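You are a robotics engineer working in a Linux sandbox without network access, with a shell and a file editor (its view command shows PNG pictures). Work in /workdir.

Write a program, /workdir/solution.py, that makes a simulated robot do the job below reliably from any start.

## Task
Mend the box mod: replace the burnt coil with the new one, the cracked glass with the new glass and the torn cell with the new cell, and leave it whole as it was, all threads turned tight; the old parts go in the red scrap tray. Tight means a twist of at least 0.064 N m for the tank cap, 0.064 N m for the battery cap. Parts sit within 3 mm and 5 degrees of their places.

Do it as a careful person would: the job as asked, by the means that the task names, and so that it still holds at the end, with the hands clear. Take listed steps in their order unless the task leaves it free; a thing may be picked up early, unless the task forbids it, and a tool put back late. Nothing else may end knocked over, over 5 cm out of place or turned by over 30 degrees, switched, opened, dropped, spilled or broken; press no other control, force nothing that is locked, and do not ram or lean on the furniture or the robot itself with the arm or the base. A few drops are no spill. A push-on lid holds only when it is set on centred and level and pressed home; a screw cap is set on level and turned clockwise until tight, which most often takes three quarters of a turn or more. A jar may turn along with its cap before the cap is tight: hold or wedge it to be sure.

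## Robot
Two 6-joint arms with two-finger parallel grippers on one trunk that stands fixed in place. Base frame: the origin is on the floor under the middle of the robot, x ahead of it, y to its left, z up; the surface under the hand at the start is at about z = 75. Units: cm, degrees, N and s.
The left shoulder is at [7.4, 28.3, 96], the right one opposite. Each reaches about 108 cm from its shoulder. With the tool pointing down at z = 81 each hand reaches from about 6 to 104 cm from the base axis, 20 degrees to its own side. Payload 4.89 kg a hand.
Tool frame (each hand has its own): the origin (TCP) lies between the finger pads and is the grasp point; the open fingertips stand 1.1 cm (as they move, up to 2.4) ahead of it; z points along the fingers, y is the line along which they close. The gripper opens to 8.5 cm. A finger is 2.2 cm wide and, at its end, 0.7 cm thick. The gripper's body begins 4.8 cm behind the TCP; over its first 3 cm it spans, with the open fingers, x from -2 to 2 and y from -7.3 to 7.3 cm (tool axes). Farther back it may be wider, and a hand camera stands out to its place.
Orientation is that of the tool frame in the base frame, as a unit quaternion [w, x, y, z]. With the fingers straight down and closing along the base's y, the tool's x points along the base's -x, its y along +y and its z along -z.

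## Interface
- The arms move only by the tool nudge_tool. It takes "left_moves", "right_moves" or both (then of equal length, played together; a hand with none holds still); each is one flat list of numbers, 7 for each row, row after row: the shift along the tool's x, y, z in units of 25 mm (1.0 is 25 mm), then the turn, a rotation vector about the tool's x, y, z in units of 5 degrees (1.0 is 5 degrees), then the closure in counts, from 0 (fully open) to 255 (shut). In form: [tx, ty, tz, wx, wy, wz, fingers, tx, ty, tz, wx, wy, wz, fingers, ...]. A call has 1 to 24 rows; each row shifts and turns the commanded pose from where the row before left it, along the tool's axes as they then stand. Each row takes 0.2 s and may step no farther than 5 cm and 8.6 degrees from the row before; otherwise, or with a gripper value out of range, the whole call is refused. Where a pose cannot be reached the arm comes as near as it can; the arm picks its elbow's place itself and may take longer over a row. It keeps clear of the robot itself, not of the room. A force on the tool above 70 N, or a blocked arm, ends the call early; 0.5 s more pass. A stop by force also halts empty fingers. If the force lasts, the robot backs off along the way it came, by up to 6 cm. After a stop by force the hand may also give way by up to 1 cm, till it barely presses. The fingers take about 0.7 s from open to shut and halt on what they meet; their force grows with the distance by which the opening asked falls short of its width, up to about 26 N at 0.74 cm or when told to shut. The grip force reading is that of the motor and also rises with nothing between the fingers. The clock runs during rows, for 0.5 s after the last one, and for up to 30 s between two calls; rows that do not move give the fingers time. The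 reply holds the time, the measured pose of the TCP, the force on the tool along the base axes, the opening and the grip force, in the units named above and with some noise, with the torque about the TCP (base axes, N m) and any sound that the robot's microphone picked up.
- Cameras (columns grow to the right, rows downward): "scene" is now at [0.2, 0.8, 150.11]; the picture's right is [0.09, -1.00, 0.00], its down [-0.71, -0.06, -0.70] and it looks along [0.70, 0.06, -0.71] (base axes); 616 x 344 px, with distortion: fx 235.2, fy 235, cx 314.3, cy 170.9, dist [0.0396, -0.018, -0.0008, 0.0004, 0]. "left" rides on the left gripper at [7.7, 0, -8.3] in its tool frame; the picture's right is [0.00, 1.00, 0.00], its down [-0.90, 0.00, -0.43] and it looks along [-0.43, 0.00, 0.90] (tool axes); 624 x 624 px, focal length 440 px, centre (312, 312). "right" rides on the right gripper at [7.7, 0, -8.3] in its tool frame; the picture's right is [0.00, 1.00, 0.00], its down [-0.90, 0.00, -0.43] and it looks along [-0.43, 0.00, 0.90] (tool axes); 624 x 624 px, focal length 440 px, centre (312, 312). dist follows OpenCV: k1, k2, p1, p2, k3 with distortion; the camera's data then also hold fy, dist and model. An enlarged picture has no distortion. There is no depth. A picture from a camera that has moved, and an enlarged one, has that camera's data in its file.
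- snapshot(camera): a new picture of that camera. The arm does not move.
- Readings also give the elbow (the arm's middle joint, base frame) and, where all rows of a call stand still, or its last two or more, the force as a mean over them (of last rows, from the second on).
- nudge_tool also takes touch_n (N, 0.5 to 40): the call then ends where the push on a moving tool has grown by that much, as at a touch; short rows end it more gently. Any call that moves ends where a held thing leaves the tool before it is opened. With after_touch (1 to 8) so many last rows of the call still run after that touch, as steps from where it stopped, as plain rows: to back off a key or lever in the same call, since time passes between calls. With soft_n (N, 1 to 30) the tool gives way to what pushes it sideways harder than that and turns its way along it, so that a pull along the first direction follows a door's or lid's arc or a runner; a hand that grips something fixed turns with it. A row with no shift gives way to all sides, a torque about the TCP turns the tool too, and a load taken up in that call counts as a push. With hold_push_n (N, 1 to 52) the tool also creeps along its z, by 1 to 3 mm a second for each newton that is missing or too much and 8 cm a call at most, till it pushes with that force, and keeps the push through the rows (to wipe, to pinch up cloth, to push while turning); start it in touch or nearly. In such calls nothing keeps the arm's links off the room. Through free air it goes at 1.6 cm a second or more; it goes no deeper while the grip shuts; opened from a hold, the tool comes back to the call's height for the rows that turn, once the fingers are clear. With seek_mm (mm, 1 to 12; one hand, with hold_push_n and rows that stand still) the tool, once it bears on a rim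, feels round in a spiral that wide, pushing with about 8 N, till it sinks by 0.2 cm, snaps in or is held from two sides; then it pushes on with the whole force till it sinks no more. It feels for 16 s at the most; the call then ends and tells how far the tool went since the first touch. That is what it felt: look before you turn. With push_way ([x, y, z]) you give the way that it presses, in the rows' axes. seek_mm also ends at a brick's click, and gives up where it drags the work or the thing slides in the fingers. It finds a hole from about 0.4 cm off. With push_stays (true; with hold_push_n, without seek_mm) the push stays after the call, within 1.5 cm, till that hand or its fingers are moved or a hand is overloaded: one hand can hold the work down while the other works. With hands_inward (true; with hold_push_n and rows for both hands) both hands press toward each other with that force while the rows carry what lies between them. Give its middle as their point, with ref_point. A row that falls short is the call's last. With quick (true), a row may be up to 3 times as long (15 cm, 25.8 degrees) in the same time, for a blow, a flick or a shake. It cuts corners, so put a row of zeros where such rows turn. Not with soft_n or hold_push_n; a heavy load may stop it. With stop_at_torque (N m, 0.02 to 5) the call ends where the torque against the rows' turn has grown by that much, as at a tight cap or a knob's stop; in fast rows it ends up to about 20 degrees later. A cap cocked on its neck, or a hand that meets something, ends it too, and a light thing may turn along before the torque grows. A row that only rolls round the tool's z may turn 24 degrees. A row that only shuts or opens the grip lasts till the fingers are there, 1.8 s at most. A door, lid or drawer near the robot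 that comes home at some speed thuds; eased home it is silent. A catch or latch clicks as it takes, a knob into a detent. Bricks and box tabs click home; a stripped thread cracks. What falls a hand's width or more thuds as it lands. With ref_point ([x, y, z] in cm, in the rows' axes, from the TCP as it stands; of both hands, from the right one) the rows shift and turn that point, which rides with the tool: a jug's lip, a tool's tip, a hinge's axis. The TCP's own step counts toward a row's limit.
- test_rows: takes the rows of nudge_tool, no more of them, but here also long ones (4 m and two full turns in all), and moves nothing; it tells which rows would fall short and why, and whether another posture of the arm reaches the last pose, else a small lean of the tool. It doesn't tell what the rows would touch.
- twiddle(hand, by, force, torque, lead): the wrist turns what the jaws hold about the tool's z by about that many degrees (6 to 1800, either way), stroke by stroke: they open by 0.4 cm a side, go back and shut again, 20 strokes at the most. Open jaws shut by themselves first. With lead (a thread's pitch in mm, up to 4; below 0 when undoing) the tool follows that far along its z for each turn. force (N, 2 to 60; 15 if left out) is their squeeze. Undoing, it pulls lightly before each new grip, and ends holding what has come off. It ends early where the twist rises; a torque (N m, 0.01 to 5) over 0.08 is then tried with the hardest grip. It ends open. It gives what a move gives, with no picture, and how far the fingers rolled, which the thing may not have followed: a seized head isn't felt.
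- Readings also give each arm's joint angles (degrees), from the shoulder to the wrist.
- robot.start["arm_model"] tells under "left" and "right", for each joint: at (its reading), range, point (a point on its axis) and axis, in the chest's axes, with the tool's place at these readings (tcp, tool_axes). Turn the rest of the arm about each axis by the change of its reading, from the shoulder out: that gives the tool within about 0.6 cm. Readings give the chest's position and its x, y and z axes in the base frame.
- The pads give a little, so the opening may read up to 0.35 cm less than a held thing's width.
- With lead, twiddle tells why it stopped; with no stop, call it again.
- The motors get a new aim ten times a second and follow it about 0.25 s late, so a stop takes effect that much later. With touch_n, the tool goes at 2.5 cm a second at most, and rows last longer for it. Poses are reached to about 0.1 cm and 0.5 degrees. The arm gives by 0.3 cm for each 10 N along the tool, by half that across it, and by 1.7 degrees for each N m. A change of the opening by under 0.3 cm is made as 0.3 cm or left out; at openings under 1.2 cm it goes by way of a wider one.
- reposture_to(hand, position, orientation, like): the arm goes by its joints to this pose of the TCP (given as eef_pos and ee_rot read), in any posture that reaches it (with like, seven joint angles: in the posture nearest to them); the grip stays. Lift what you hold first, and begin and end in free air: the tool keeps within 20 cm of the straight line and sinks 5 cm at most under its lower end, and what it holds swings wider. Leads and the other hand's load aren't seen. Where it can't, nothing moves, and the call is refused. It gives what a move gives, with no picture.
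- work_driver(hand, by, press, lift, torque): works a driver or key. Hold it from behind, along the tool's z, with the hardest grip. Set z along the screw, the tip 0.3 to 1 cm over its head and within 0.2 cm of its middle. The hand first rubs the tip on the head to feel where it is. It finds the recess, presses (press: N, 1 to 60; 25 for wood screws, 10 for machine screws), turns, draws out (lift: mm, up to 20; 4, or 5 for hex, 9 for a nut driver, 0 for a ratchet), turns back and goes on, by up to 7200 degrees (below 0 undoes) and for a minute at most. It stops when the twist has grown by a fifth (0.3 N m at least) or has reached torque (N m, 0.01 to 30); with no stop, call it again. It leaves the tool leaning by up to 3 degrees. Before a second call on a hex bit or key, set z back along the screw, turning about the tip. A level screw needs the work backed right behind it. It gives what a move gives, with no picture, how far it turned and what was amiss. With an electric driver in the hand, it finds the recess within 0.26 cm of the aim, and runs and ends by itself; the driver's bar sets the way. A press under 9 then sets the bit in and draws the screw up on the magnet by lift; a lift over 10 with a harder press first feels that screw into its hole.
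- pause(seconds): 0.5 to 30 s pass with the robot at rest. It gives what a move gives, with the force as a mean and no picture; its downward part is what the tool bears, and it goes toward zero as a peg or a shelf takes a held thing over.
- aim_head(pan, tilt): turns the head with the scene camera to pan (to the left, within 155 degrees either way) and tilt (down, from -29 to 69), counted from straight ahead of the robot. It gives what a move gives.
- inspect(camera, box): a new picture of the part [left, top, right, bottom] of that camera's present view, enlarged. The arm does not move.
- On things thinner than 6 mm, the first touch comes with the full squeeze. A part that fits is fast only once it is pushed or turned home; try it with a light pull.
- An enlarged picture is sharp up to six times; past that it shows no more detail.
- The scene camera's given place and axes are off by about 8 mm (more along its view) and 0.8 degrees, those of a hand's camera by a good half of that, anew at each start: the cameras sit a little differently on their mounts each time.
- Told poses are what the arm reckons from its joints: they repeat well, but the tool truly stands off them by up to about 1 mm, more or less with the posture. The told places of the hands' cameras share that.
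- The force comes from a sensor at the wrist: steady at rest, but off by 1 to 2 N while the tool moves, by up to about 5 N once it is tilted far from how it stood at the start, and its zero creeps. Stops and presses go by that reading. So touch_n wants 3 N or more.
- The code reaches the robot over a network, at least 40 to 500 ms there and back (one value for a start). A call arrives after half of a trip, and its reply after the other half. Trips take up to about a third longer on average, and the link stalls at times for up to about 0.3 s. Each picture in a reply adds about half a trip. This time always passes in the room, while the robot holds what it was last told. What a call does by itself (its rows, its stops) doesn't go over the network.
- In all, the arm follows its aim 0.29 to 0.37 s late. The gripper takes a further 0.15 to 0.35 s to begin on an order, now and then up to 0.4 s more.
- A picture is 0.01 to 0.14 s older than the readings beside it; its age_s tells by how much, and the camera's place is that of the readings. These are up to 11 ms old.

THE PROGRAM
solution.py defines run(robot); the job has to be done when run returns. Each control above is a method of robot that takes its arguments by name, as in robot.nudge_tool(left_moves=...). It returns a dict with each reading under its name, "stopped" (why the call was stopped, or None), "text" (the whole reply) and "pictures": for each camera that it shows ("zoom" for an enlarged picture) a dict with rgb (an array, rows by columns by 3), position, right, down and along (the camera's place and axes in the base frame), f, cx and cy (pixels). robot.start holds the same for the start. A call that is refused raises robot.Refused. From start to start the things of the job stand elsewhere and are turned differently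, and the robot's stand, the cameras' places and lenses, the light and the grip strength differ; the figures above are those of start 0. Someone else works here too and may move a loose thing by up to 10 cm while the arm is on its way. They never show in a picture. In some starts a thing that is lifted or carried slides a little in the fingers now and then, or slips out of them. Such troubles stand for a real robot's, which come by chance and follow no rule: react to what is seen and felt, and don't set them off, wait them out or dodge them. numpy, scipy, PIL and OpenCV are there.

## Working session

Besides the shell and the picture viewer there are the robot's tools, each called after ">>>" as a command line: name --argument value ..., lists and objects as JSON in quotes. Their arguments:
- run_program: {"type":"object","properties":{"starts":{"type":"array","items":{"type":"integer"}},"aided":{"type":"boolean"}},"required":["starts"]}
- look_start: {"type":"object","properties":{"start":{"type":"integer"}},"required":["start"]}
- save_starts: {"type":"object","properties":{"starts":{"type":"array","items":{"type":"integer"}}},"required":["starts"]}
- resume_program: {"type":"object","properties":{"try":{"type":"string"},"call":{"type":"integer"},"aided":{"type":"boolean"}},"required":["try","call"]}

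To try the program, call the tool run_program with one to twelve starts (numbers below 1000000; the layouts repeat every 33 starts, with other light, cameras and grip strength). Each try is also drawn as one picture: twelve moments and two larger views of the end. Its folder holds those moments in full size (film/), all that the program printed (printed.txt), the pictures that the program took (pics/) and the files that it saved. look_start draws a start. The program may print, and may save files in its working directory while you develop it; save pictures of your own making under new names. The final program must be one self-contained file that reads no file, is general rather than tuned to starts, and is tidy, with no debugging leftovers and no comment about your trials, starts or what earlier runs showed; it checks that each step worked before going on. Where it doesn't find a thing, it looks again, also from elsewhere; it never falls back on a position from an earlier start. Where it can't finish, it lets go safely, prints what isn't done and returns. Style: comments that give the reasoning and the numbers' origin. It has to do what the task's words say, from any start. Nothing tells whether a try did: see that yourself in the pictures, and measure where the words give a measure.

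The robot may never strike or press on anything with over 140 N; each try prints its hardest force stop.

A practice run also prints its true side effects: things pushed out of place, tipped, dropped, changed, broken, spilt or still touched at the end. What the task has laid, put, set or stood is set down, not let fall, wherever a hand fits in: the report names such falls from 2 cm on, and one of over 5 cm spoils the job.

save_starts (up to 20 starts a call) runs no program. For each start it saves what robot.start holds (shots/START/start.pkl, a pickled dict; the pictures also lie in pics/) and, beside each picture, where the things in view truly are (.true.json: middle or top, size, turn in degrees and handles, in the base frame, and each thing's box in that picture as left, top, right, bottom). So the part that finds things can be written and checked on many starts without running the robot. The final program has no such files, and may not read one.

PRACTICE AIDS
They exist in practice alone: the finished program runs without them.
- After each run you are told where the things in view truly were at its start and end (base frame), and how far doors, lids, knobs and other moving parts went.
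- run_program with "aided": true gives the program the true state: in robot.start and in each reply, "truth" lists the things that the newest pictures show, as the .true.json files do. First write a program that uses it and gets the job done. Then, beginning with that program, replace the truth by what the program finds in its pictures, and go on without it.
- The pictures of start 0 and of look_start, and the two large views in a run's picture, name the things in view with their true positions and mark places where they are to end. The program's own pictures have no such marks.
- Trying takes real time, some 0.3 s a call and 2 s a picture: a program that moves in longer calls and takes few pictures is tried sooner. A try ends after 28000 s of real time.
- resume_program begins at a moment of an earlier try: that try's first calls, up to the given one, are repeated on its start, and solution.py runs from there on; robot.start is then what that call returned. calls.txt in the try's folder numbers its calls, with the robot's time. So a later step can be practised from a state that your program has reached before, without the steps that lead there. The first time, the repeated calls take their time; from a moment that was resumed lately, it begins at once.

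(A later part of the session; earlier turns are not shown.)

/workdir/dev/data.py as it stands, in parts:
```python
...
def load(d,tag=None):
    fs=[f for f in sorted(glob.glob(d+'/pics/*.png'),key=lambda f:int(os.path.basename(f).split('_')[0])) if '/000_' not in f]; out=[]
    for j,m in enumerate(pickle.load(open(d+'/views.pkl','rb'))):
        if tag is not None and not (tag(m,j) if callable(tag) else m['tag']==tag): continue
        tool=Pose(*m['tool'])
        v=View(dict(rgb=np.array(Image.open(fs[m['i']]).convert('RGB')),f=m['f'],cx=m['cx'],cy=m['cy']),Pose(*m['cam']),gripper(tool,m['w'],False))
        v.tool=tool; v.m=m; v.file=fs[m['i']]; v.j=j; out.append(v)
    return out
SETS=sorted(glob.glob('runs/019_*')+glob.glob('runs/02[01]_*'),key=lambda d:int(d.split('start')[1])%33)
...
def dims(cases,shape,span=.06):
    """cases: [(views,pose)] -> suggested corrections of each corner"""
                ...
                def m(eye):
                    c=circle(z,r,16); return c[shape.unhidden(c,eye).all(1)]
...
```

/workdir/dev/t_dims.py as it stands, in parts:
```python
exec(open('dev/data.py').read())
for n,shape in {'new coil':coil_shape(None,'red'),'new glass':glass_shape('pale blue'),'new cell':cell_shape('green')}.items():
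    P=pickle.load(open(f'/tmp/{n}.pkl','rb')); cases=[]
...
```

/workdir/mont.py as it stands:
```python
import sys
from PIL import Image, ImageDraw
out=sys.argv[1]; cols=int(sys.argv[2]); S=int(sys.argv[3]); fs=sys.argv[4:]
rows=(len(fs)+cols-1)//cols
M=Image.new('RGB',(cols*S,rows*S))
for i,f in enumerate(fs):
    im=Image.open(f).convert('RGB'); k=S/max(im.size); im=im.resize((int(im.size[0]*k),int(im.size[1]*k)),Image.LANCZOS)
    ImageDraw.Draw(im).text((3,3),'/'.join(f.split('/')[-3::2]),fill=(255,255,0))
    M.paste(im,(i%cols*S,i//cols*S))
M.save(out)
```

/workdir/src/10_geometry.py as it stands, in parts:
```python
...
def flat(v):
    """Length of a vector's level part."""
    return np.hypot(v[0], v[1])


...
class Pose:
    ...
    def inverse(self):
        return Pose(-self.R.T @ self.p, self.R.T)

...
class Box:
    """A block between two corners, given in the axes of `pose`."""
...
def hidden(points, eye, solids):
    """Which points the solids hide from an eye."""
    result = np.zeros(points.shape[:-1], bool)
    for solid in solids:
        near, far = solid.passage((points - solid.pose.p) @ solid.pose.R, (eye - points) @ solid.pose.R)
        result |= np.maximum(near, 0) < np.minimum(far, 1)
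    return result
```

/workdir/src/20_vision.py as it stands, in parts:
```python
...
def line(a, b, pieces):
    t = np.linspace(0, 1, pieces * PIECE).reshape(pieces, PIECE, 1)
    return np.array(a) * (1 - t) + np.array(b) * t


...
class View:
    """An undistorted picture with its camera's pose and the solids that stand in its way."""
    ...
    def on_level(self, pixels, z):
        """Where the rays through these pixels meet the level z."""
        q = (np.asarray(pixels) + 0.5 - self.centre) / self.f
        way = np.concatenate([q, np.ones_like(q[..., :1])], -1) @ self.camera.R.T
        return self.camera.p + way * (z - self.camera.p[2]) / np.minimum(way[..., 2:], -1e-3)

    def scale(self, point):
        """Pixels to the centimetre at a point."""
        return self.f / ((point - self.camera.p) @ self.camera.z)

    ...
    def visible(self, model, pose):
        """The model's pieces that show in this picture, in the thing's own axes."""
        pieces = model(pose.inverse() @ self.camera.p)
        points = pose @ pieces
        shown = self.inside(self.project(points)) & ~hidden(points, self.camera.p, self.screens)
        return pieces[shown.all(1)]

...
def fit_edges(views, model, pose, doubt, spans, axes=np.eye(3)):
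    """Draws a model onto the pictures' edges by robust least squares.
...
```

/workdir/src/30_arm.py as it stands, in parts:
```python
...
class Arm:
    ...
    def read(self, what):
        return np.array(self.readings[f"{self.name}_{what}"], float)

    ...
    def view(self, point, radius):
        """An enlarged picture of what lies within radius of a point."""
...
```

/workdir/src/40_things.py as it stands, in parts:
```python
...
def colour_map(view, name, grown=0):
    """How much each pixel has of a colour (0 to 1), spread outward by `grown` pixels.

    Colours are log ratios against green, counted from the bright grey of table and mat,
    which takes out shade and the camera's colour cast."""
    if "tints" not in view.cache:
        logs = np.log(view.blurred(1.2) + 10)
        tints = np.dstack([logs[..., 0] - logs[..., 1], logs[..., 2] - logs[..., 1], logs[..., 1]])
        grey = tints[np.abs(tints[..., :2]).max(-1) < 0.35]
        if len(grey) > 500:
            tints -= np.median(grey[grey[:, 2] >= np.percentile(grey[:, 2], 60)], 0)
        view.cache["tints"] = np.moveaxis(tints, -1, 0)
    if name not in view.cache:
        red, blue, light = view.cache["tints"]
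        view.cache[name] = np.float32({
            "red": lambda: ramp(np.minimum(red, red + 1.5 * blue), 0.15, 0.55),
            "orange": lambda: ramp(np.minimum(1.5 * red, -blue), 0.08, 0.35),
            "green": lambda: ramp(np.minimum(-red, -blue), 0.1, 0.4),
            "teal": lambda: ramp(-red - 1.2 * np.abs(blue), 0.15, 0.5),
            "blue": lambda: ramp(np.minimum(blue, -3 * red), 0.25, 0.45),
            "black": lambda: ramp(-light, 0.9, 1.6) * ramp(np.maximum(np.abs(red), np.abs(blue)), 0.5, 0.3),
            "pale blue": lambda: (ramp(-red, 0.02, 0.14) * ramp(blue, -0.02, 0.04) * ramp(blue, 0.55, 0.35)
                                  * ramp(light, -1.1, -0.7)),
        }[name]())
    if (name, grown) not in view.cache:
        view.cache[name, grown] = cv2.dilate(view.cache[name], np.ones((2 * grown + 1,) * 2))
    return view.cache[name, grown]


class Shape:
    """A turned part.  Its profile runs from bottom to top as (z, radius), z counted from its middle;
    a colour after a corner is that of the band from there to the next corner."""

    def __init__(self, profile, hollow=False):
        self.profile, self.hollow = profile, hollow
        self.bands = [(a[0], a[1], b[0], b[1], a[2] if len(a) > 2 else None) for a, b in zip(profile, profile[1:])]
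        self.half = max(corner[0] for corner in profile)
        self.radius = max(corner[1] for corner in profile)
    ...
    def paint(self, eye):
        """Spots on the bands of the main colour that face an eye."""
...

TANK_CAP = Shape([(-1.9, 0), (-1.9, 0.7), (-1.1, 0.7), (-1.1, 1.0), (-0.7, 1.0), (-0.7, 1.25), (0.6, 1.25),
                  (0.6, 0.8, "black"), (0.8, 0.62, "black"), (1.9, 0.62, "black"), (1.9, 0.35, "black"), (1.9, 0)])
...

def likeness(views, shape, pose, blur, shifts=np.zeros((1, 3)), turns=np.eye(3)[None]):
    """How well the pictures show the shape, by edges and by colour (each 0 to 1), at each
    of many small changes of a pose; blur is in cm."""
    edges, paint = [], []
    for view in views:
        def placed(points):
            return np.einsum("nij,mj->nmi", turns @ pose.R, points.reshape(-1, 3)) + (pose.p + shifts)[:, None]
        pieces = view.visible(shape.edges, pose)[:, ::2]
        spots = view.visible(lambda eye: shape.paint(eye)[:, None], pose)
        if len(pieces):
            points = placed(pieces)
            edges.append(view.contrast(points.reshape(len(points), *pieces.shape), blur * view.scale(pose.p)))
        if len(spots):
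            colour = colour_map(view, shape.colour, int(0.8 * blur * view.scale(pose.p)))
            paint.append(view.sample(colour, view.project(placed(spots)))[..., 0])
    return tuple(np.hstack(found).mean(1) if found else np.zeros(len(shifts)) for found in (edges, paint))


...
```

View /tmp/m.png

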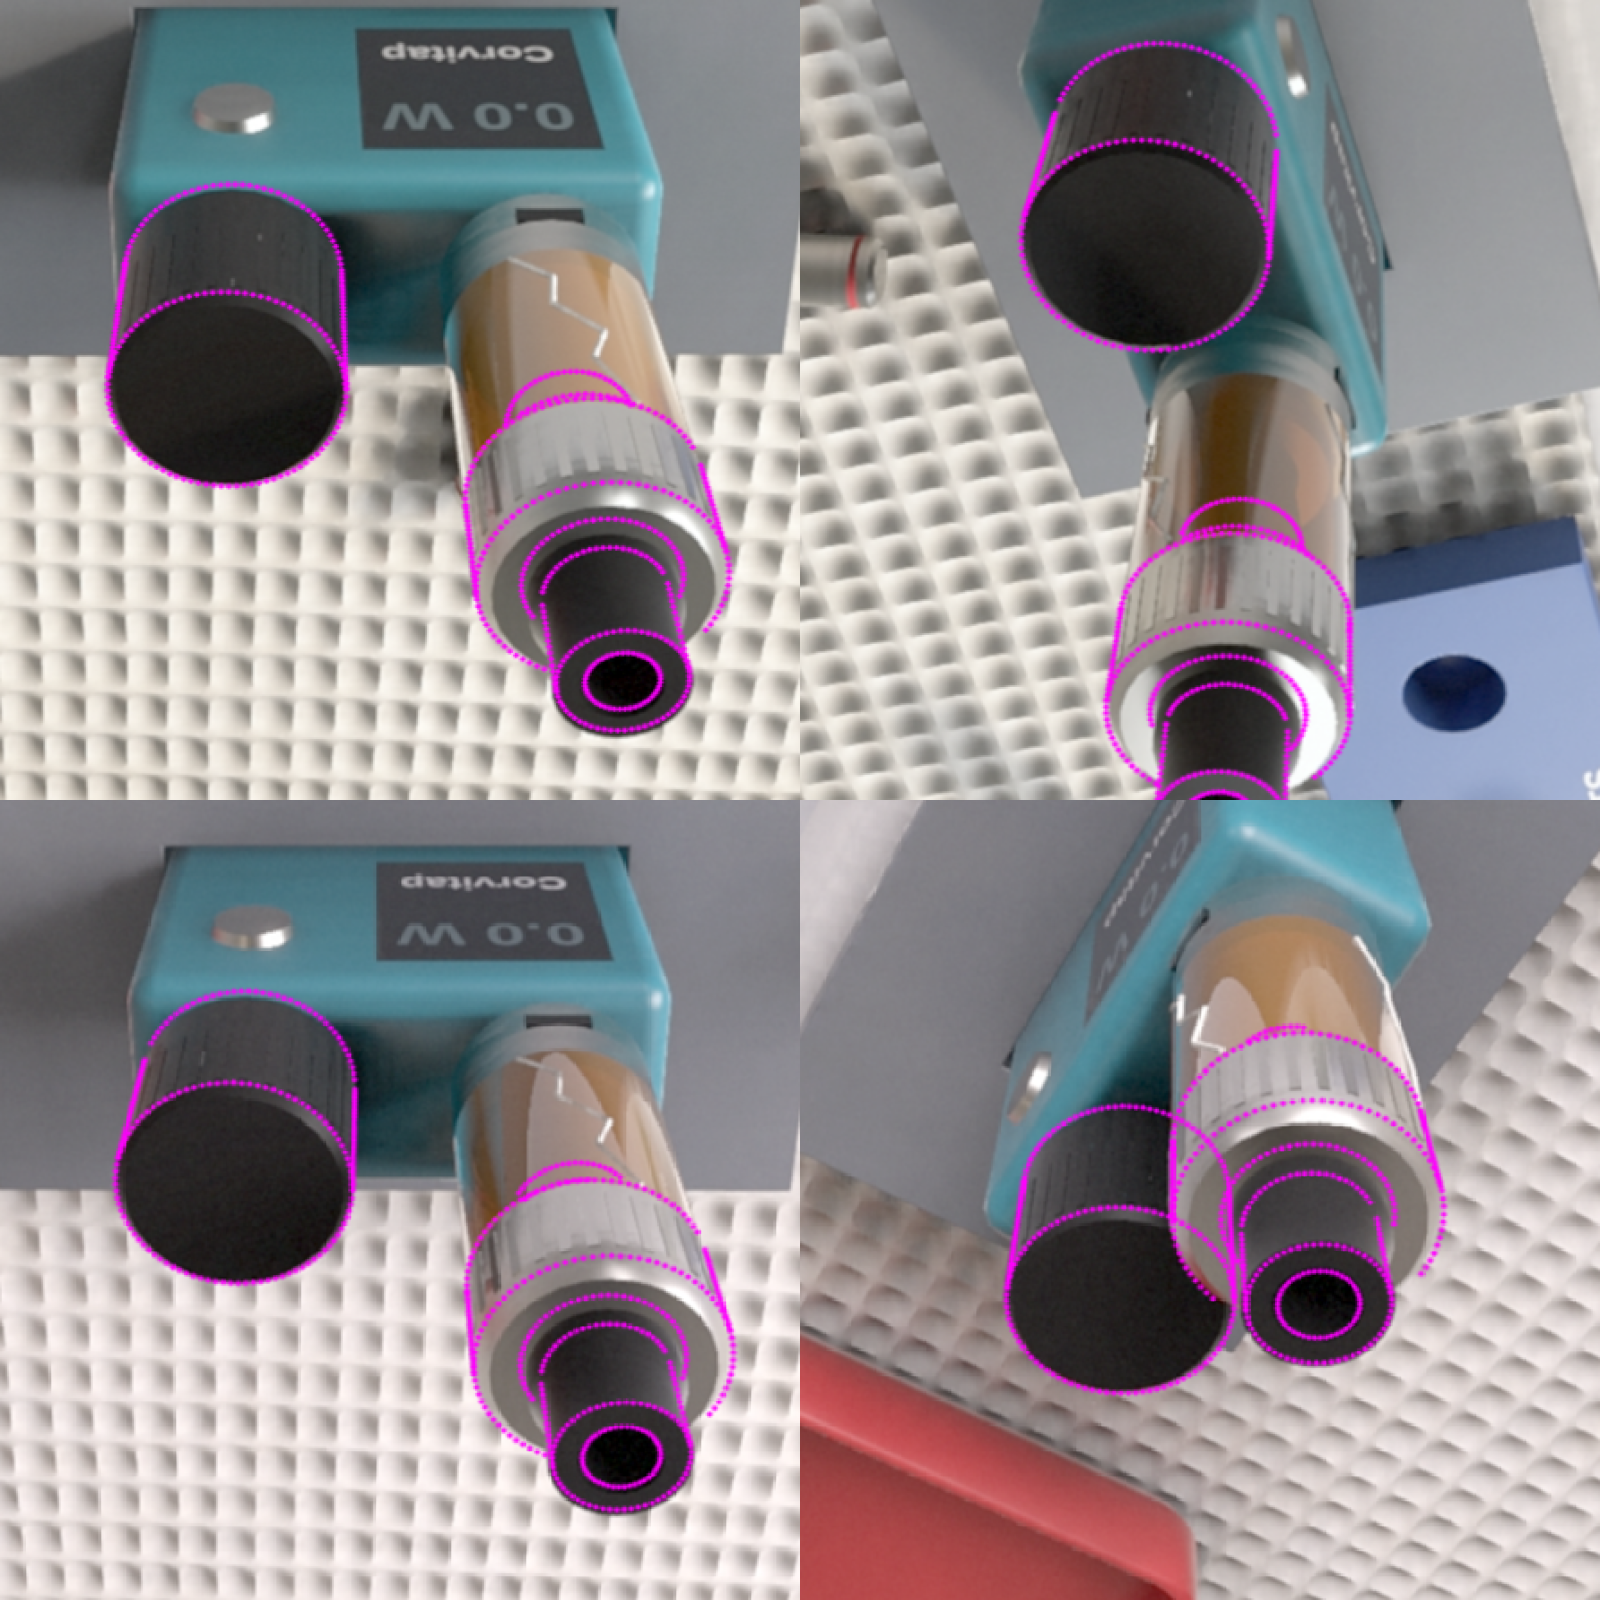

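```bash
cd /workdir && export OMP_NUM_THREADS=1 OPENBLAS_NUM_THREADS=1 && python3 - <<'E'
exec(open('dev/data.py').read())
TC=Shape([(-1.9, 0), (-1.9, 0.7), (-1.1, 0.7), (-1.1, 1.0), (-0.7, 1.0), (-0.7, 1.25), (0.6, 1.25),(0.75,1.1),
                  (0.75, 0.75, "black"), (1.6, 0.58, "black"), (1.9, 0.6, "black"), (1.95, 0.37, "black"), (1.95, 0)])
BC=Shape([(-1.15, 0, "black"), (-1.15, 1.35, "black"), (1.05, 1.35, "black"),(1.15,1.25,"black"), (1.15, 0)])
for S,off in((TC,[0,1.9,3.0]),(BC,[0,-1.9,-.55])):
  for it in range(2):
    cases=[]
    for d in SETS:
        vs=load(d,'mod'); P=vs[0].m['point']
        t,f=fit_edges(vs,S.edges,Pose(P+off),(.2,.2,.003,0,0,0),(.15,.1,.05))
        cases.append((vs,t))
    print(np.mean([c[1].p-c[0][0].m['point'] for c in cases],0),np.std([c[1].p-c[0][0].m['point'] for c in cases],0)); dims(cases,S,.07); break
E
for r in 002 003 004 006 007 012 013 014 015; do echo $r $(ls runs/${r}_start0/pics | grep png | grep -v ^000| tr '\n' ' '); done; python3 mont.py /tmp/m.png 6 320 $(ls runs/004_start0/pics/*zoom.png runs/006_start0/pics/*zoom.png runs/007_start0/pics/*zoom.png runs/009_start0/pics/*zoom.png runs/011_start0/pics/*zoom.png  runs/014_start0/pics/*zoom.png 2>/dev/null| head -30)
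```

```text
[0.  1.9 3. ] [0.04 0.04 0.  ]
   (-1.90,0.70) -> (-1.956,0.685) n 206 share 0.16
   -1.1 0.7 unseen
   (-1.10,1.00) -> (-1.080,0.971) n 89 share 0.42
   -0.7 1.0 unseen
   (-0.70,1.25) -> (-0.677,1.246) n 293 share 0.48
   (0.60,1.25) -> (0.572,1.247) n 507 share 0.26
   (0.75,1.10) -> (0.752,1.095) n 494 share 0.53
   (0.75,0.75) -> (0.751,0.746) n 425 share 0.45
   (1.60,0.58) -> (1.636,0.602) n 316 share 0.11
   (1.90,0.60) -> (1.922,0.642) n 640 share 0.30
   (1.95,0.37) -> (1.948,0.389) n 640 share 0.46
[ 0.02 -1.9  -0.55] [0.05 0.05 0.  ]
   (-1.15,1.35) -> (-1.142,1.351) n 284 share 0.62
   (1.05,1.35) -> (1.043,1.342) n 640 share 0.52
   (1.15,1.25) -> (1.163,1.251) n 640 share 0.34
002 001_zoom.png 002_zoom.png 006_zoom.png 008_zoom.png
003 001_zoom.png 002_zoom.png 004_right.png 007_left.png 008_zoom.png 010_left.png 011_zoom.png 014_left.png 016_left.png 019_left.png
004 002_right.png 003_zoom.png 004_zoom.png 005_zoom.png 008_right.png 010_left.png 011_zoom.png 013_left.png 016_left.png 018_left.png 019_zoom.png
006 026_zoom.png 029_left.png 032_left.png 033_zoom.png
007 034_zoom.png 036_zoom.png 037_zoom.png 040_zoom.png 047_right.png 050_zoom.png 064_zoom.png 065_left.png 074_zoom.png 094_left.png 096_zoom.png 097_zoom.png 098_left.png
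012 497_left.png 534_left.png 536_zoom.png 541_zoom.png 551_zoom.png 596_right.png 600_zoom.png 601_right.png
013 603_right.png 611_zoom.png 621_zoom.png 624_zoom.png 625_left.png 630_left.png 644_left.png 658_left.png 673_left.png 691_left.png 692_zoom.png
014 697_left.png 703_left.png 708_left.png 713_left.png
015 081_left.png 083_left.png 086_left.png 088_left.png 090_left.png 093_left.png 095_left.png 097_left.png 099_left.png 102_left.png
```

View /tmp/m.png

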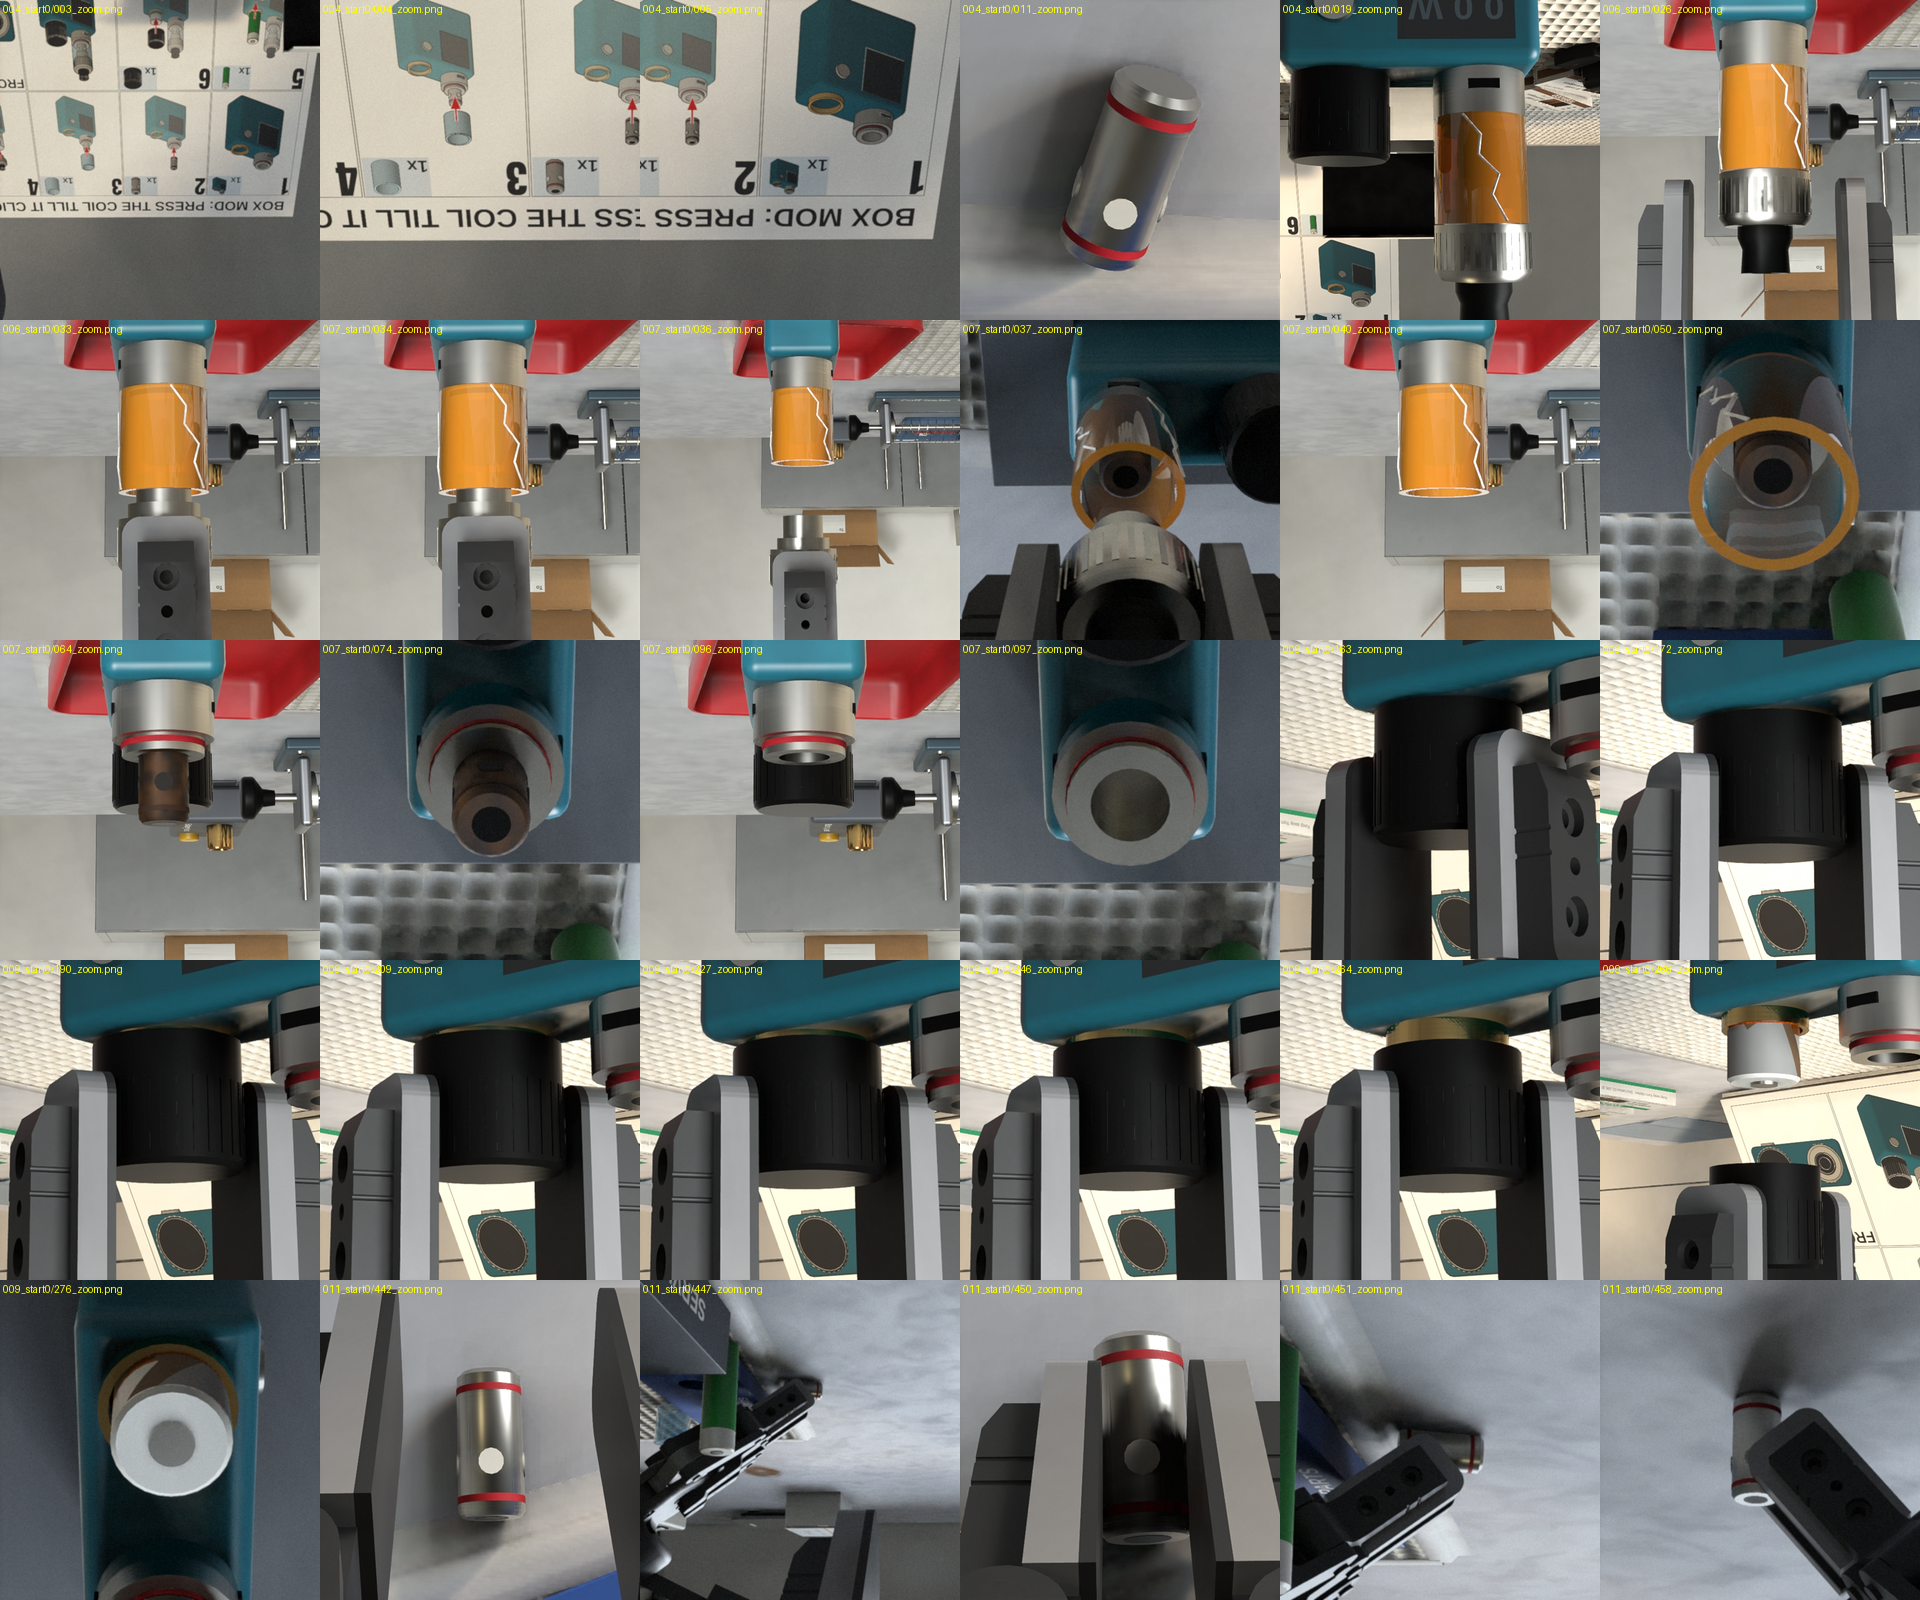

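```bash
cd /workdir && for r in 013 014; do echo == $r; grep -E "turn|tight|twid" runs/${r}_start0/printed.txt | tail -14 | cut -c1-200; done; tail -12 runs/014_start0/printed.txt | cut -c1-250; cat dev/e9.py; grep -E "seek" runs/01[12]_start0/printed.txt | cut -c1-520; grep -E "grip" runs/007_start0/printed.txt | cut -c1-200 | head -20
```

```text
== 013
turn 396 r t 939.2 [74.82, 4.73, 90.1] rv [-0.1  0.  42.1] F [0.2, -0.3, 0.2] T [-0.02, 0.02, 0.0] w 2.52 gf 25.8  []
turn 432 r t 941.1 [74.83, 4.72, 90.09] rv [-0.1  0.1  6. ] F [0.4, -0.7, 0.0] T [0.08, 0.03, 0.01] w 2.52 gf 25.8  []
turn 468 r t 957.8 [74.8, 4.68, 90.06] rv [-1.000e-01  0.000e+00  1.143e+02] F [0.2, -1.0, 2.6] T [0.04, 0.07, -0.01] w 2.52 gf 26.6  []
turn 504 r t 959.7 [74.77, 4.67, 90.05] rv [-0.1  0.  77.8] F [0.5, -1.2, 2.6] T [0.14, 0.1, 0.02] w 2.52 gf 25.9  []
turn 540 r t 961.5 [74.77, 4.7, 90.07] rv [-0.1  0.  41.7] F [1.1, -0.6, 2.6] T [0.06, 0.16, 0.01] w 2.52 gf 25.8  []
turn 576 r t 963.4 [74.76, 4.72, 90.06] rv [-0.1  0.1  5.7] F [0.7, -1.4, 3.3] T [0.2, 0.07, 0.02] w 2.52 gf 26.0  []
turn 594 r t 979.8 [74.87, 4.63, 90.06] rv [0.000e+00 1.000e-01 1.318e+02] F [-0.2, -0.2, 0.6] T [-0.02, 0.01, 0.01] w 2.48 gf 26.1  []
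turn 612 r t 981.7 [74.85, 4.65, 90.06] rv [  0.    0.3 114.1] F [-0.8, -1.9, -0.1] T [0.1, -0.12, 0.0] w 2.48 gf 25.7  []
turn 630 r t 983.5 [74.81, 4.64, 90.05] rv [ 0.   0.  95.8] F [-0.5, -2.2, 0.1] T [-0.02, 0.23, 0.0] w 2.48 gf 25.9  []
turn 648 r t 985.4 [74.83, 4.63, 90.05] rv [ 0.   0.1 77.9] F [0.0, -1.3, -0.4] T [0.13, 0.07, 0.01] w 2.48 gf 25.8  []
turn 666 r t 987.3 [74.84, 4.62, 90.05] rv [ 0.1  0.1 59.7] F [-0.8, -0.9, -0.3] T [0.1, 0.25, 0.02] w 2.48 gf 25.8  []
turn 684 r t 989.2 [74.82, 4.61, 90.04] rv [ 0.2 -0.2 41.9] F [-1.1, -0.2, -0.1] T [0.1, 0.14, 0.02] w 2.48 gf 25.5  []
turn 702 r t 991.1 [74.84, 4.64, 90.04] rv [ 0.3 -0.1 24. ] F [-0.1, -0.7, 0.4] T [0.14, 0.03, 0.01] w 2.48 gf 25.3  []
turn 720 r t 993.0 [74.81, 4.67, 90.04] rv [ 0.1 -0.2  6.1] F [0.6, -0.6, 0.9] T [0.12, 0.13, 0.09] w 2.48 gf 26.2  []
== 014
turn 9 r t 998.0 [74.84, 4.69, 90.01] rv [ 0.  -0.2 -2.7] F [-0.6, -1.4, 0.4] T [0.18, -0.08, 0.25] w 2.48 gf 26.2  []
turn 12 r t 999.7 [74.84, 4.68, 90.01] rv [ 0.  -0.2 -5.6] F [1.0, -0.9, 0.6] T [0.09, 0.08, 0.24] w 2.52 gf 25.8  []
turn 15 r t 1001.8 [74.84, 4.68, 90.01] rv [ 0.  -0.2 -8.8] F [1.0, -0.9, 1.0] T [0.1, 0.11, 0.23] w 2.52 gf 25.2  []
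turn 18 r t 1003.4 [74.84, 4.68, 90.01] rv [  0.   -0.3 -11.7] F [0.3, -0.9, 0.5] T [0.11, 0.02, 0.17] w 2.52 gf 25.3  []
turn 21 r t 1005.1 [74.84, 4.68, 90.01] rv [  0.   -0.3 -14.9] F [0.6, -1.6, 0.5] T [0.2, 0.08, 0.15] w 2.52 gf 26.1  []
turn 24 r t 1006.8 [74.84, 4.68, 90.01] rv [  0.   -0.2 -17.8] F [0.4, -1.4, 0.5] T [0.17, 0.05, 0.13] w 2.48 gf 26.2  []
turn 27 r t 1008.8 [74.84, 4.68, 90.01] rv [  0.   -0.2 -20.6] F [0.4, -0.9, 0.1] T [0.11, 0.04, 0.18] w 2.48 gf 25.8  []
turn 30 r t 1010.4 [74.84, 4.67, 90.01] rv [  0.   -0.3 -23.9] F [0.4, -1.1, 0.3] T [0.1, 0.05, 0.28] w 2.48 gf 25.8  []
turn 33 r t 1012.1 [74.84, 4.67, 90.01] rv [ -0.1  -0.3 -26.3] F [1.0, -0.7, -0.1] T [0.06, 0.12, 0.28] w 2.48 gf 26.4  []
turn 36 r t 1013.8 [74.84, 4.67, 90.0] rv [  0.   -0.3 -29.7] F [0.2, -1.7, -0.1] T [0.19, 0.0, 0.21] w 2.52 gf 25.7  []
turn 39 r t 1016.7 [74.84, 4.67, 90.01] rv [ -0.1  -0.2 -32.9] F [0.1, -1.2, 0.2] T [0.15, 0.04, 0.19] w 2.52 gf 25.9  []
turn 42 r t 1018.3 [74.84, 4.67, 90.02] rv [ -0.1  -0.2 -35.7] F [-0.2, -1.7, 0.4] T [0.19, -0.03, 0.17] w 2.52 gf 25.6  []
turn 45 r t 1020.0 [74.85, 4.66, 90.03] rv [ -0.1  -0.2 -38.8] F [1.0, -0.9, 0.8] T [0.09, 0.13, 0.1] w 2.48 gf 25.6  []
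turn 48 r t 1021.7 [74.85, 4.65, 90.04] rv [  0.1   0.  -41.8] F [-0.6, -0.5, 0.7] T [0.02, -0.07, 0.15] w 2.48 gf 25.5  []
turn 33 r t 1012.1 [74.84, 4.67, 90.01] rv [ -0.1  -0.3 -26.3] F [1.0, -0.7, -0.1] T [0.06, 0.12, 0.28] w 2.48 gf 26.4  []
turn 36 r t 1013.8 [74.84, 4.67, 90.0] rv [  0.   -0.3 -29.7] F [0.2, -1.7, -0.1] T [0.19, 0.0, 0.21] w 2.52 gf 25.7  []
       tank cap [74.8, 4.7, 88.0] [2.5, 2.5, 3.8] -122.0 0 [86.1, 89.9]
       box mod [74.8, 2.8, 80.5] [6.8, 3.0, 8.8] -91.0 0 [76.1, 84.9]
       service cradle [74.8, 2.8, 77.0] [13.0, 9.0, 3.4] -90.0 0 [75.3, 78.7]
turn 39 r t 1016.7 [74.84, 4.67, 90.01] rv [ -0.1  -0.2 -32.9] F [0.1, -1.2, 0.2] T [0.15, 0.04, 0.19] w 2.52 gf 25.9  []
turn 42 r t 1018.3 [74.84, 4.67, 90.02] rv [ -0.1  -0.2 -35.7] F [-0.2, -1.7, 0.4] T [0.19, -0.03, 0.17] w 2.52 gf 25.6  []
turn 45 r t 1020.0 [74.85, 4.66, 90.03] rv [ -0.1  -0.2 -38.8] F [1.0, -0.9, 0.8] T [0.09, 0.13, 0.1] w 2.48 gf 25.6  []
turn 48 r t 1021.7 [74.85, 4.65, 90.04] rv [  0.1   0.  -41.8] F [-0.6, -0.5, 0.7] T [0.02, -0.07, 0.15] w 2.48 gf 25.5  []
       tank cap [74.8, 4.7, 88.0] [2.5, 2.5, 3.8] -122.0 0 [86.1, 89.9]
       box mod [74.8, 2.8, 80.5] [6.8, 3.0, 8.8] -91.0 0 [76.1, 84.9]
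       service cradle [74.8, 2.8, 77.0] [13.0, 9.0, 3.4] -90.0 0 [75.3, 78.7]
def run(robot):
    b=B(robot); R='right'; L='left'
    b.watch=('burnt','box mod')
    b.g[R]=255
    for j in range(10):
        b.rows(R,[0,0,-0.01,0,0,0,255]*6+[0,0,0,0,0,0,255]*3,'pull')
        b.snap(L)
runs/011_start0/printed.txt:seek r t 674.8 [74.88, 4.6, 88.03] rv [ 0.4  0.3 89.7] F [0.3, -0.1, 1.9] T [0.12, 0.12, 0.0] w 1.18 gf 25.6 stopped in row 3 (right hand): it sank and bears again, or is held from two sides; the commanded pose is now the measured one ['the right tool went since the first touch: [-0.05, -0.07, -0.81]', 'stopped in row 3 (right hand): it sank and bears again, or is held from two sides; the commanded pose is now the measured one']
runs/012_start0/printed.txt:seek l t 852.1 [74.87, 4.75, 88.24] rv [ -0.5   0.8 -89.2] F [-1.1, -1.6, 5.2] T [0.0, -0.11, 0.01] w 2.44 gf 16.2  ['the left tool went since the first touch: [-0.09, 0.01, -0.59]']
grip r t 119.4 [62.1, -7.94, 78.71] rv [-0.1  0.   0.1] F [-0.5, 0.0, 0.0] T [0.01, -0.07, 0.02] w 4.0 gf 0.1 None []
grip r t 120.7 [62.1, -7.94, 78.71] rv [-0.1  0.   0.1] F [-0.6, -0.1, 0.1] T [0.02, -0.09, 0.01] w 4.0 gf 0.0 None []
grip r t 130.4 [74.82, 4.72, 88.02] rv [ 0.4  0.  89.9] F [-0.3, -0.5, 0.2] T [0.06, -0.06, -0.01] w 2.48 gf 17.9 None []
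grip r t 131.7 [74.82, 4.72, 88.02] rv [ 0.4  0.  89.9] F [0.0, -0.3, 0.0] T [0.06, -0.01, -0.02] w 2.48 gf 17.6 None []
grip r t 149.7 [76.01, -11.92, 79.23] rv [-0.5 -0.1 89.8] F [0.2, -0.2, 0.5] T [0.03, 0.01, -0.01] w 3.51 gf 0.0 None []
grip r t 151.0 [76.01, -11.92, 79.24] rv [-0.5 -0.1 89.8] F [0.3, -0.3, 0.4] T [0.03, 0.04, -0.01] w 3.51 gf 0.1 None []
grip r t 158.9 [74.83, 4.69, 87.6] rv [-0.1 -0.4 89.7] F [-0.4, 0.0, 0.2] T [0.0, -0.03, 0.0] w 1.18 gf 25.7 None []
grip r t 160.1 [74.84, 4.69, 87.6] rv [-0.1 -0.4 89.7] F [-0.2, -0.2, -0.1] T [0.02, 0.0, 0.0] w 1.18 gf 25.9 None []
```

```bash
cd /workdir && export OMP_NUM_THREADS=1 OPENBLAS_NUM_THREADS=1 && python3 - <<'E'
s=open('src/40_things.py').read()
a=s.index('class Shape:')
s=s[:a]+'''def patches(view, colour, size, level):
    """Points on a level where a patch of a colour, about `size` in radius, stands out; with its strength."""
    share = cv2.resize(colour_map(view, colour), None, fx=0.25, fy=0.25, interpolation=cv2.INTER_AREA)
    points = view.on_level(4 * np.indices(share.shape)[::-1].transpose(1, 2, 0) + 1.5, level)
    share = share * ~hidden(points, view.camera.p, view.screens)
    sigma = 0.2 * size * view.scale(view.on_level(view.size / 2, level))
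    strength = cv2.GaussianBlur(share, (0, 0), sigma) - 1.3 * cv2.GaussianBlur(share, (0, 0), 3 * sigma)
    peaks = (strength > 0.002) & (strength == cv2.dilate(strength, np.ones((int(4 * sigma) | 1,) * 2)))
    return sorted(zip(strength[peaks], points[peaks]), key=lambda patch: -patch[0])


'''+s[a:]
a=s.index('TANK_CAP = '); b=s.index('def likeness')
s=s[:a]+'''class Block:
    """A box by its sides and the heights of its foot and top.  Its edges are those of the top,
    short of the corners by `rounding`."""

    hollow = False

    def __init__(self, depth, width, low, high, colour=None, rounding=0.0):
        self.x, self.y, self.low, self.high = depth / 2, width / 2, low, high
        self.colour, self.rounding = colour, rounding

    def solids(self, pose):
        return [Box(pose, (-self.x, -self.y, self.low), (self.x, self.y, self.high))]

    def edges(self, eye):
        x, y, z, short = self.x, self.y, self.high, self.rounding
        half = np.concatenate([line((x, short - y, z), (x, y - short, z), int(2 * y)),
                               line((short - x, y, z), (x - short, y, z), int(2 * x))])
        return np.concatenate([half, half * [-1, -1, 1]])


class Tray(Block):
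    WALL = 1.1          # the walls slope inward by this much

    def solids(self, pose):
        x, y = self.x, self.y
        return [Box(pose, side * np.array([*corner, 0]) + self.low * Z, (side * x, side * y, self.high))
                for side in (-1, 1) for corner in ((x - self.WALL, -y), (-x, y - self.WALL))]


class Assembly:
    """Shapes that are fitted as one; each is given with its pose in the whole."""

    colour = None

    def __init__(self, members, screens):
        self.members = members
        self.screens = screens + [solid for shape, at in members if not shape.hollow for solid in shape.solids(at)]

    def edges(self, eye):
        pieces = np.concatenate([at @ shape.edges(at.inverse() @ eye) for shape, at in self.members])
        return pieces[~hidden(pieces, eye, self.screens).any(1)]


# Sizes as measured in enlarged pictures.  Blocks count their heights from the table; the mat adds 0.3.
MAT = 0.3
CRADLE = Block(9, 13, MAT, 3.7)
BODY = Block(3, 6.8, 1.1, 8.3)
HOLDER = Block(6, 15, MAT, 1.7, "blue")
TRAY = Tray(11, 15, MAT, 2.8, "red", rounding=1.5)
TRAY_FLOOR = 0.7
TANK_BASE = Shape([(-0.8, 1.25), (0.4, 1.25), (0.4, 1.02), (0.8, 1.02), (0.8, 0.63)])
COLLAR = Shape([(-0.2, 1.15), (0.2, 1.15), (0.2, 0.98)])
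TANK_CAP = Shape([(-1.9, 0), (-1.9, 0.7), (-1.1, 0.7), (-1.1, 1.0), (-0.7, 1.0), (-0.7, 1.25), (0.57, 1.25),
                  (0.75, 1.1), (0.75, 0.75, "black"), (1.92, 0.63, "black"), (1.92, 0.39, "black"), (1.92, 0)])
BATTERY_CAP = Shape([(-1.15, 0, "black"), (-1.15, 1.35, "black"), (1.05, 1.35, "black"), (1.15, 1.25, "black"),
                     (1.15, 0)])


'''+s[b:]
s=s.replace('''        spots = view.visible(lambda eye: shape.paint(eye)[:, None], pose)
''','''        spots = view.visible(lambda eye: shape.paint(eye)[:, None], pose) if shape.colour else []
''')
open('src/40_things.py','w').write(s)
E
cat > dev/t_seed.py <<'E'
exec(open('dev/data.py').read())
import json
for d in SETS:
    fs=[f for f in sorted(glob.glob(d+'/pics/*.png')) if '/000_' not in f]; m=json.load(open(fs[1][:-3]+'json')); m['rgb']=np.array(Image.open(fs[1]).convert('RGB'))
    v=View(m,Pose(m['position'],Rotation.from_matrix(np.array([m['right'],m['down'],m['along']]).T).as_matrix()))
    T=pickle.load(open(d+'/views.pkl','rb'))[-1]['truth']; mod=np.array(T['tank cap'][0])-[0,1.9,13]
    out=d.split('start')[1].rjust(2)
    for c,size,lev,P in(('teal',2.5,81.5,mod),('blue',4,76.5,T['new parts holder'][0]),('red',5,76.5,T['red scrap tray'][0])):
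        ps=[p for p in patches(v,c,size,lev) if (flat(p[1])<105 if c=='teal' else flat(p[1]-mod)<38)]
        out+=f' | {c} '+' '.join(f'{s:.2f}{np.round((p-P)[:2],1)}' for s,p in ps[:2])
    print(out)
    ws=load(d,'wide')[:4]; out='     '
    for n,c,size in(('new coil','red',1.2),('new glass','pale blue',1.3),('new cell','green',1.5)):
        ps=[]
        for w in ws:
            if n=='new coil': w.screens+=[Box(Pose(mod),(-4.5,-6.5,0),(4.5,6.5,3.7)),Box(Pose(mod),(-1.5,-3.4,0),(1.5,3.4,15))]
        ps=patches(ws[0],c,size,77)
        out+=f' | {n[4:]} '+' '.join(f'{s:.3f}:{flat(p-T[n][0]):.1f}' for s,p in ps[:3])
    print(out)
E
python3 dev/t_seed.py
```

```text
33 | teal 0.30[-2.2 -2.9] 0.02[-7.9  9.6] | blue 0.37[-1.  -1.2] | red 0.53[-1.5 -1.6]
      | coil 0.031:0.7 | glass 0.249:0.3 0.112:9.3 0.055:7.6 | cell 0.222:0.3
 1 | teal 0.27[ 0.6 -2.6] | blue 0.35[ 2.3 -2.4] | red 0.53[ 2.1 -1.8]
      | coil 0.026:0.6 | glass 0.515:0.2 0.065:10.3 0.051:17.8 | cell 0.104:0.5
 2 | teal 0.27[-2.7 -1.6] | blue 0.34[-2.1 -3. ] | red 0.51[-1.9 -0.2]
      | coil 0.025:0.6 | glass 0.302:0.3 0.058:8.6 0.024:13.7 | cell 0.067:0.5
 3 | teal 0.23[-1.4 -1.8] | blue 0.33[-0.   0.9] | red 0.51[ 0.8 -1.2]
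      | coil 0.014:0.1 | glass 0.340:0.7 0.074:13.6 0.060:8.2 | cell 0.336:0.8
 4 | teal 0.28[-1.6 -0.5] 0.01[-9.  15.4] | blue 0.31[-1.4  3. ] | red 0.49[-0.4  0.6]
      | coil 0.025:0.5 | glass 0.422:0.2 0.037:6.0 0.033:5.9 | cell 0.082:0.6
 5 | teal 0.27[-3.6  0.2] 0.01[-9.9 22.8] | blue 0.33[-2.1 -1.4] | red 0.49[-1.5  1.5]
      | coil  | glass 0.453:0.2 0.050:11.0 0.048:16.3 | cell 0.038:0.6
 6 | teal 0.31[ 0.8 -2. ] 0.01[-1.5 11. ] | blue 0.36[2.3 1.2] | red 0.52[ 2.  -1.9]
      | coil 0.030:0.7 | glass 0.316:0.1 0.014:11.4 0.014:5.7 | cell 0.248:0.2
 7 | teal 0.26[-2.2  0.9] | blue 0.35[-1.4  2.8] | red 0.52[-0.8  2.1]
      | coil 0.033:0.9 | glass 0.408:0.6 0.056:8.0 0.050:10.8 | cell 0.351:0.9
 8 | teal 0.31[ 1.  -1.8] 0.00[ 11.6 -43.6] | blue 0.35[ 2.  -1.8] | red 0.52[ 3.8 -0.6]
      | coil  | glass 0.093:1.4 0.071:6.1 0.023:7.5 | cell 0.273:0.1
 9 | teal 0.28[-1.7 -1.2] | blue 0.36[-0.8 -1.8] | red 0.51[ 0.1 -0.7]
      | coil 0.023:0.5 | glass 0.226:1.2 0.064:7.7 0.020:13.3 | cell 0.262:0.2
10 | teal 0.28[-0.9 -2. ] 0.01[-7.4 24.2] | blue 0.33[ 0.8 -2. ] | red 0.52[ 1.1 -2. ]
      | coil 0.032:0.6 | glass 0.284:0.1 0.052:9.4 0.050:14.4 | cell 0.086:0.5
11 | teal 0.24[-1.1 -0.1] 0.00[  5.4 -39.4] | blue 0.33[-0.1 -0.5] | red 0.51[-0.2  1.1]
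      | coil 0.032:0.8 | glass 0.276:0.1 0.061:7.6 0.055:12.9 | cell 0.363:0.8
12 | teal 0.26[-1.1  0.2] | blue 0.32[0.7 0.5] | red 0.50[0.6 1.1]
      | coil 0.033:0.9 | glass 0.211:0.4 0.101:12.9 0.041:20.0 | cell 0.175:0.5
13 | teal 0.30[-1.7 -2.8] 0.01[-7.5 22.2] | blue 0.36[ 0.4 -3. ] | red 0.51[-0.2 -2. ]
      | coil 0.027:0.9 | glass 0.340:0.3 0.055:10.4 0.050:15.6 | cell 0.060:0.6
14 | teal 0.29[-2.2 -2.9] 0.00[-8.1 18.8] | blue 0.31[-0.9 -4.9] | red 0.50[-0.4 -2.5]
      | coil 0.020:0.5 | glass 0.424:0.3 0.072:11.7 0.044:16.9 | cell 0.050:0.6
15 | teal 0.30[-0.6  0.4] 0.01[-7.5 21.9] | blue 0.38[ 0.1 -2.5] | red 0.50[0.3 2.4]
      | coil 0.032:0.9 | glass 0.262:0.4 0.055:10.6 0.025:8.4 | cell 0.021:0.8
16 | teal 0.26[-2.3 -0.2] | blue 0.31[-1.1  2.4] | red 0.48[-0.   0.4]
      | coil 0.028:0.4 | glass 0.081:4.0 0.061:2.0 0.057:8.2 | cell 0.110:0.7
17 | teal 0.26[-1.7 -0.4] 0.01[-6.6 12.1] | blue 0.33[-0.2  0.5] | red 0.51[-0.4  0.4]
      | coil 0.030:0.6 | glass 0.419:0.0 0.071:10.5 0.067:8.5 | cell 0.248:0.2
18 | teal 0.29[-2.3  1.3] 0.01[-9.2 26. ] | blue 0.34[-0.3  0.6] | red 0.50[-1.3  2.2]
      | coil 0.014:0.3 | glass 0.131:0.3 0.041:6.6 0.027:12.7 | cell 0.072:0.6
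19 | teal 0.26[-1.8  0.6] | blue 0.32[-0.6 -0.7] | red 0.52[-0.6  2.1]
      | coil 0.028:0.5 | glass 0.102:0.5 0.066:16.2 0.055:9.7 | cell 0.084:0.5
```

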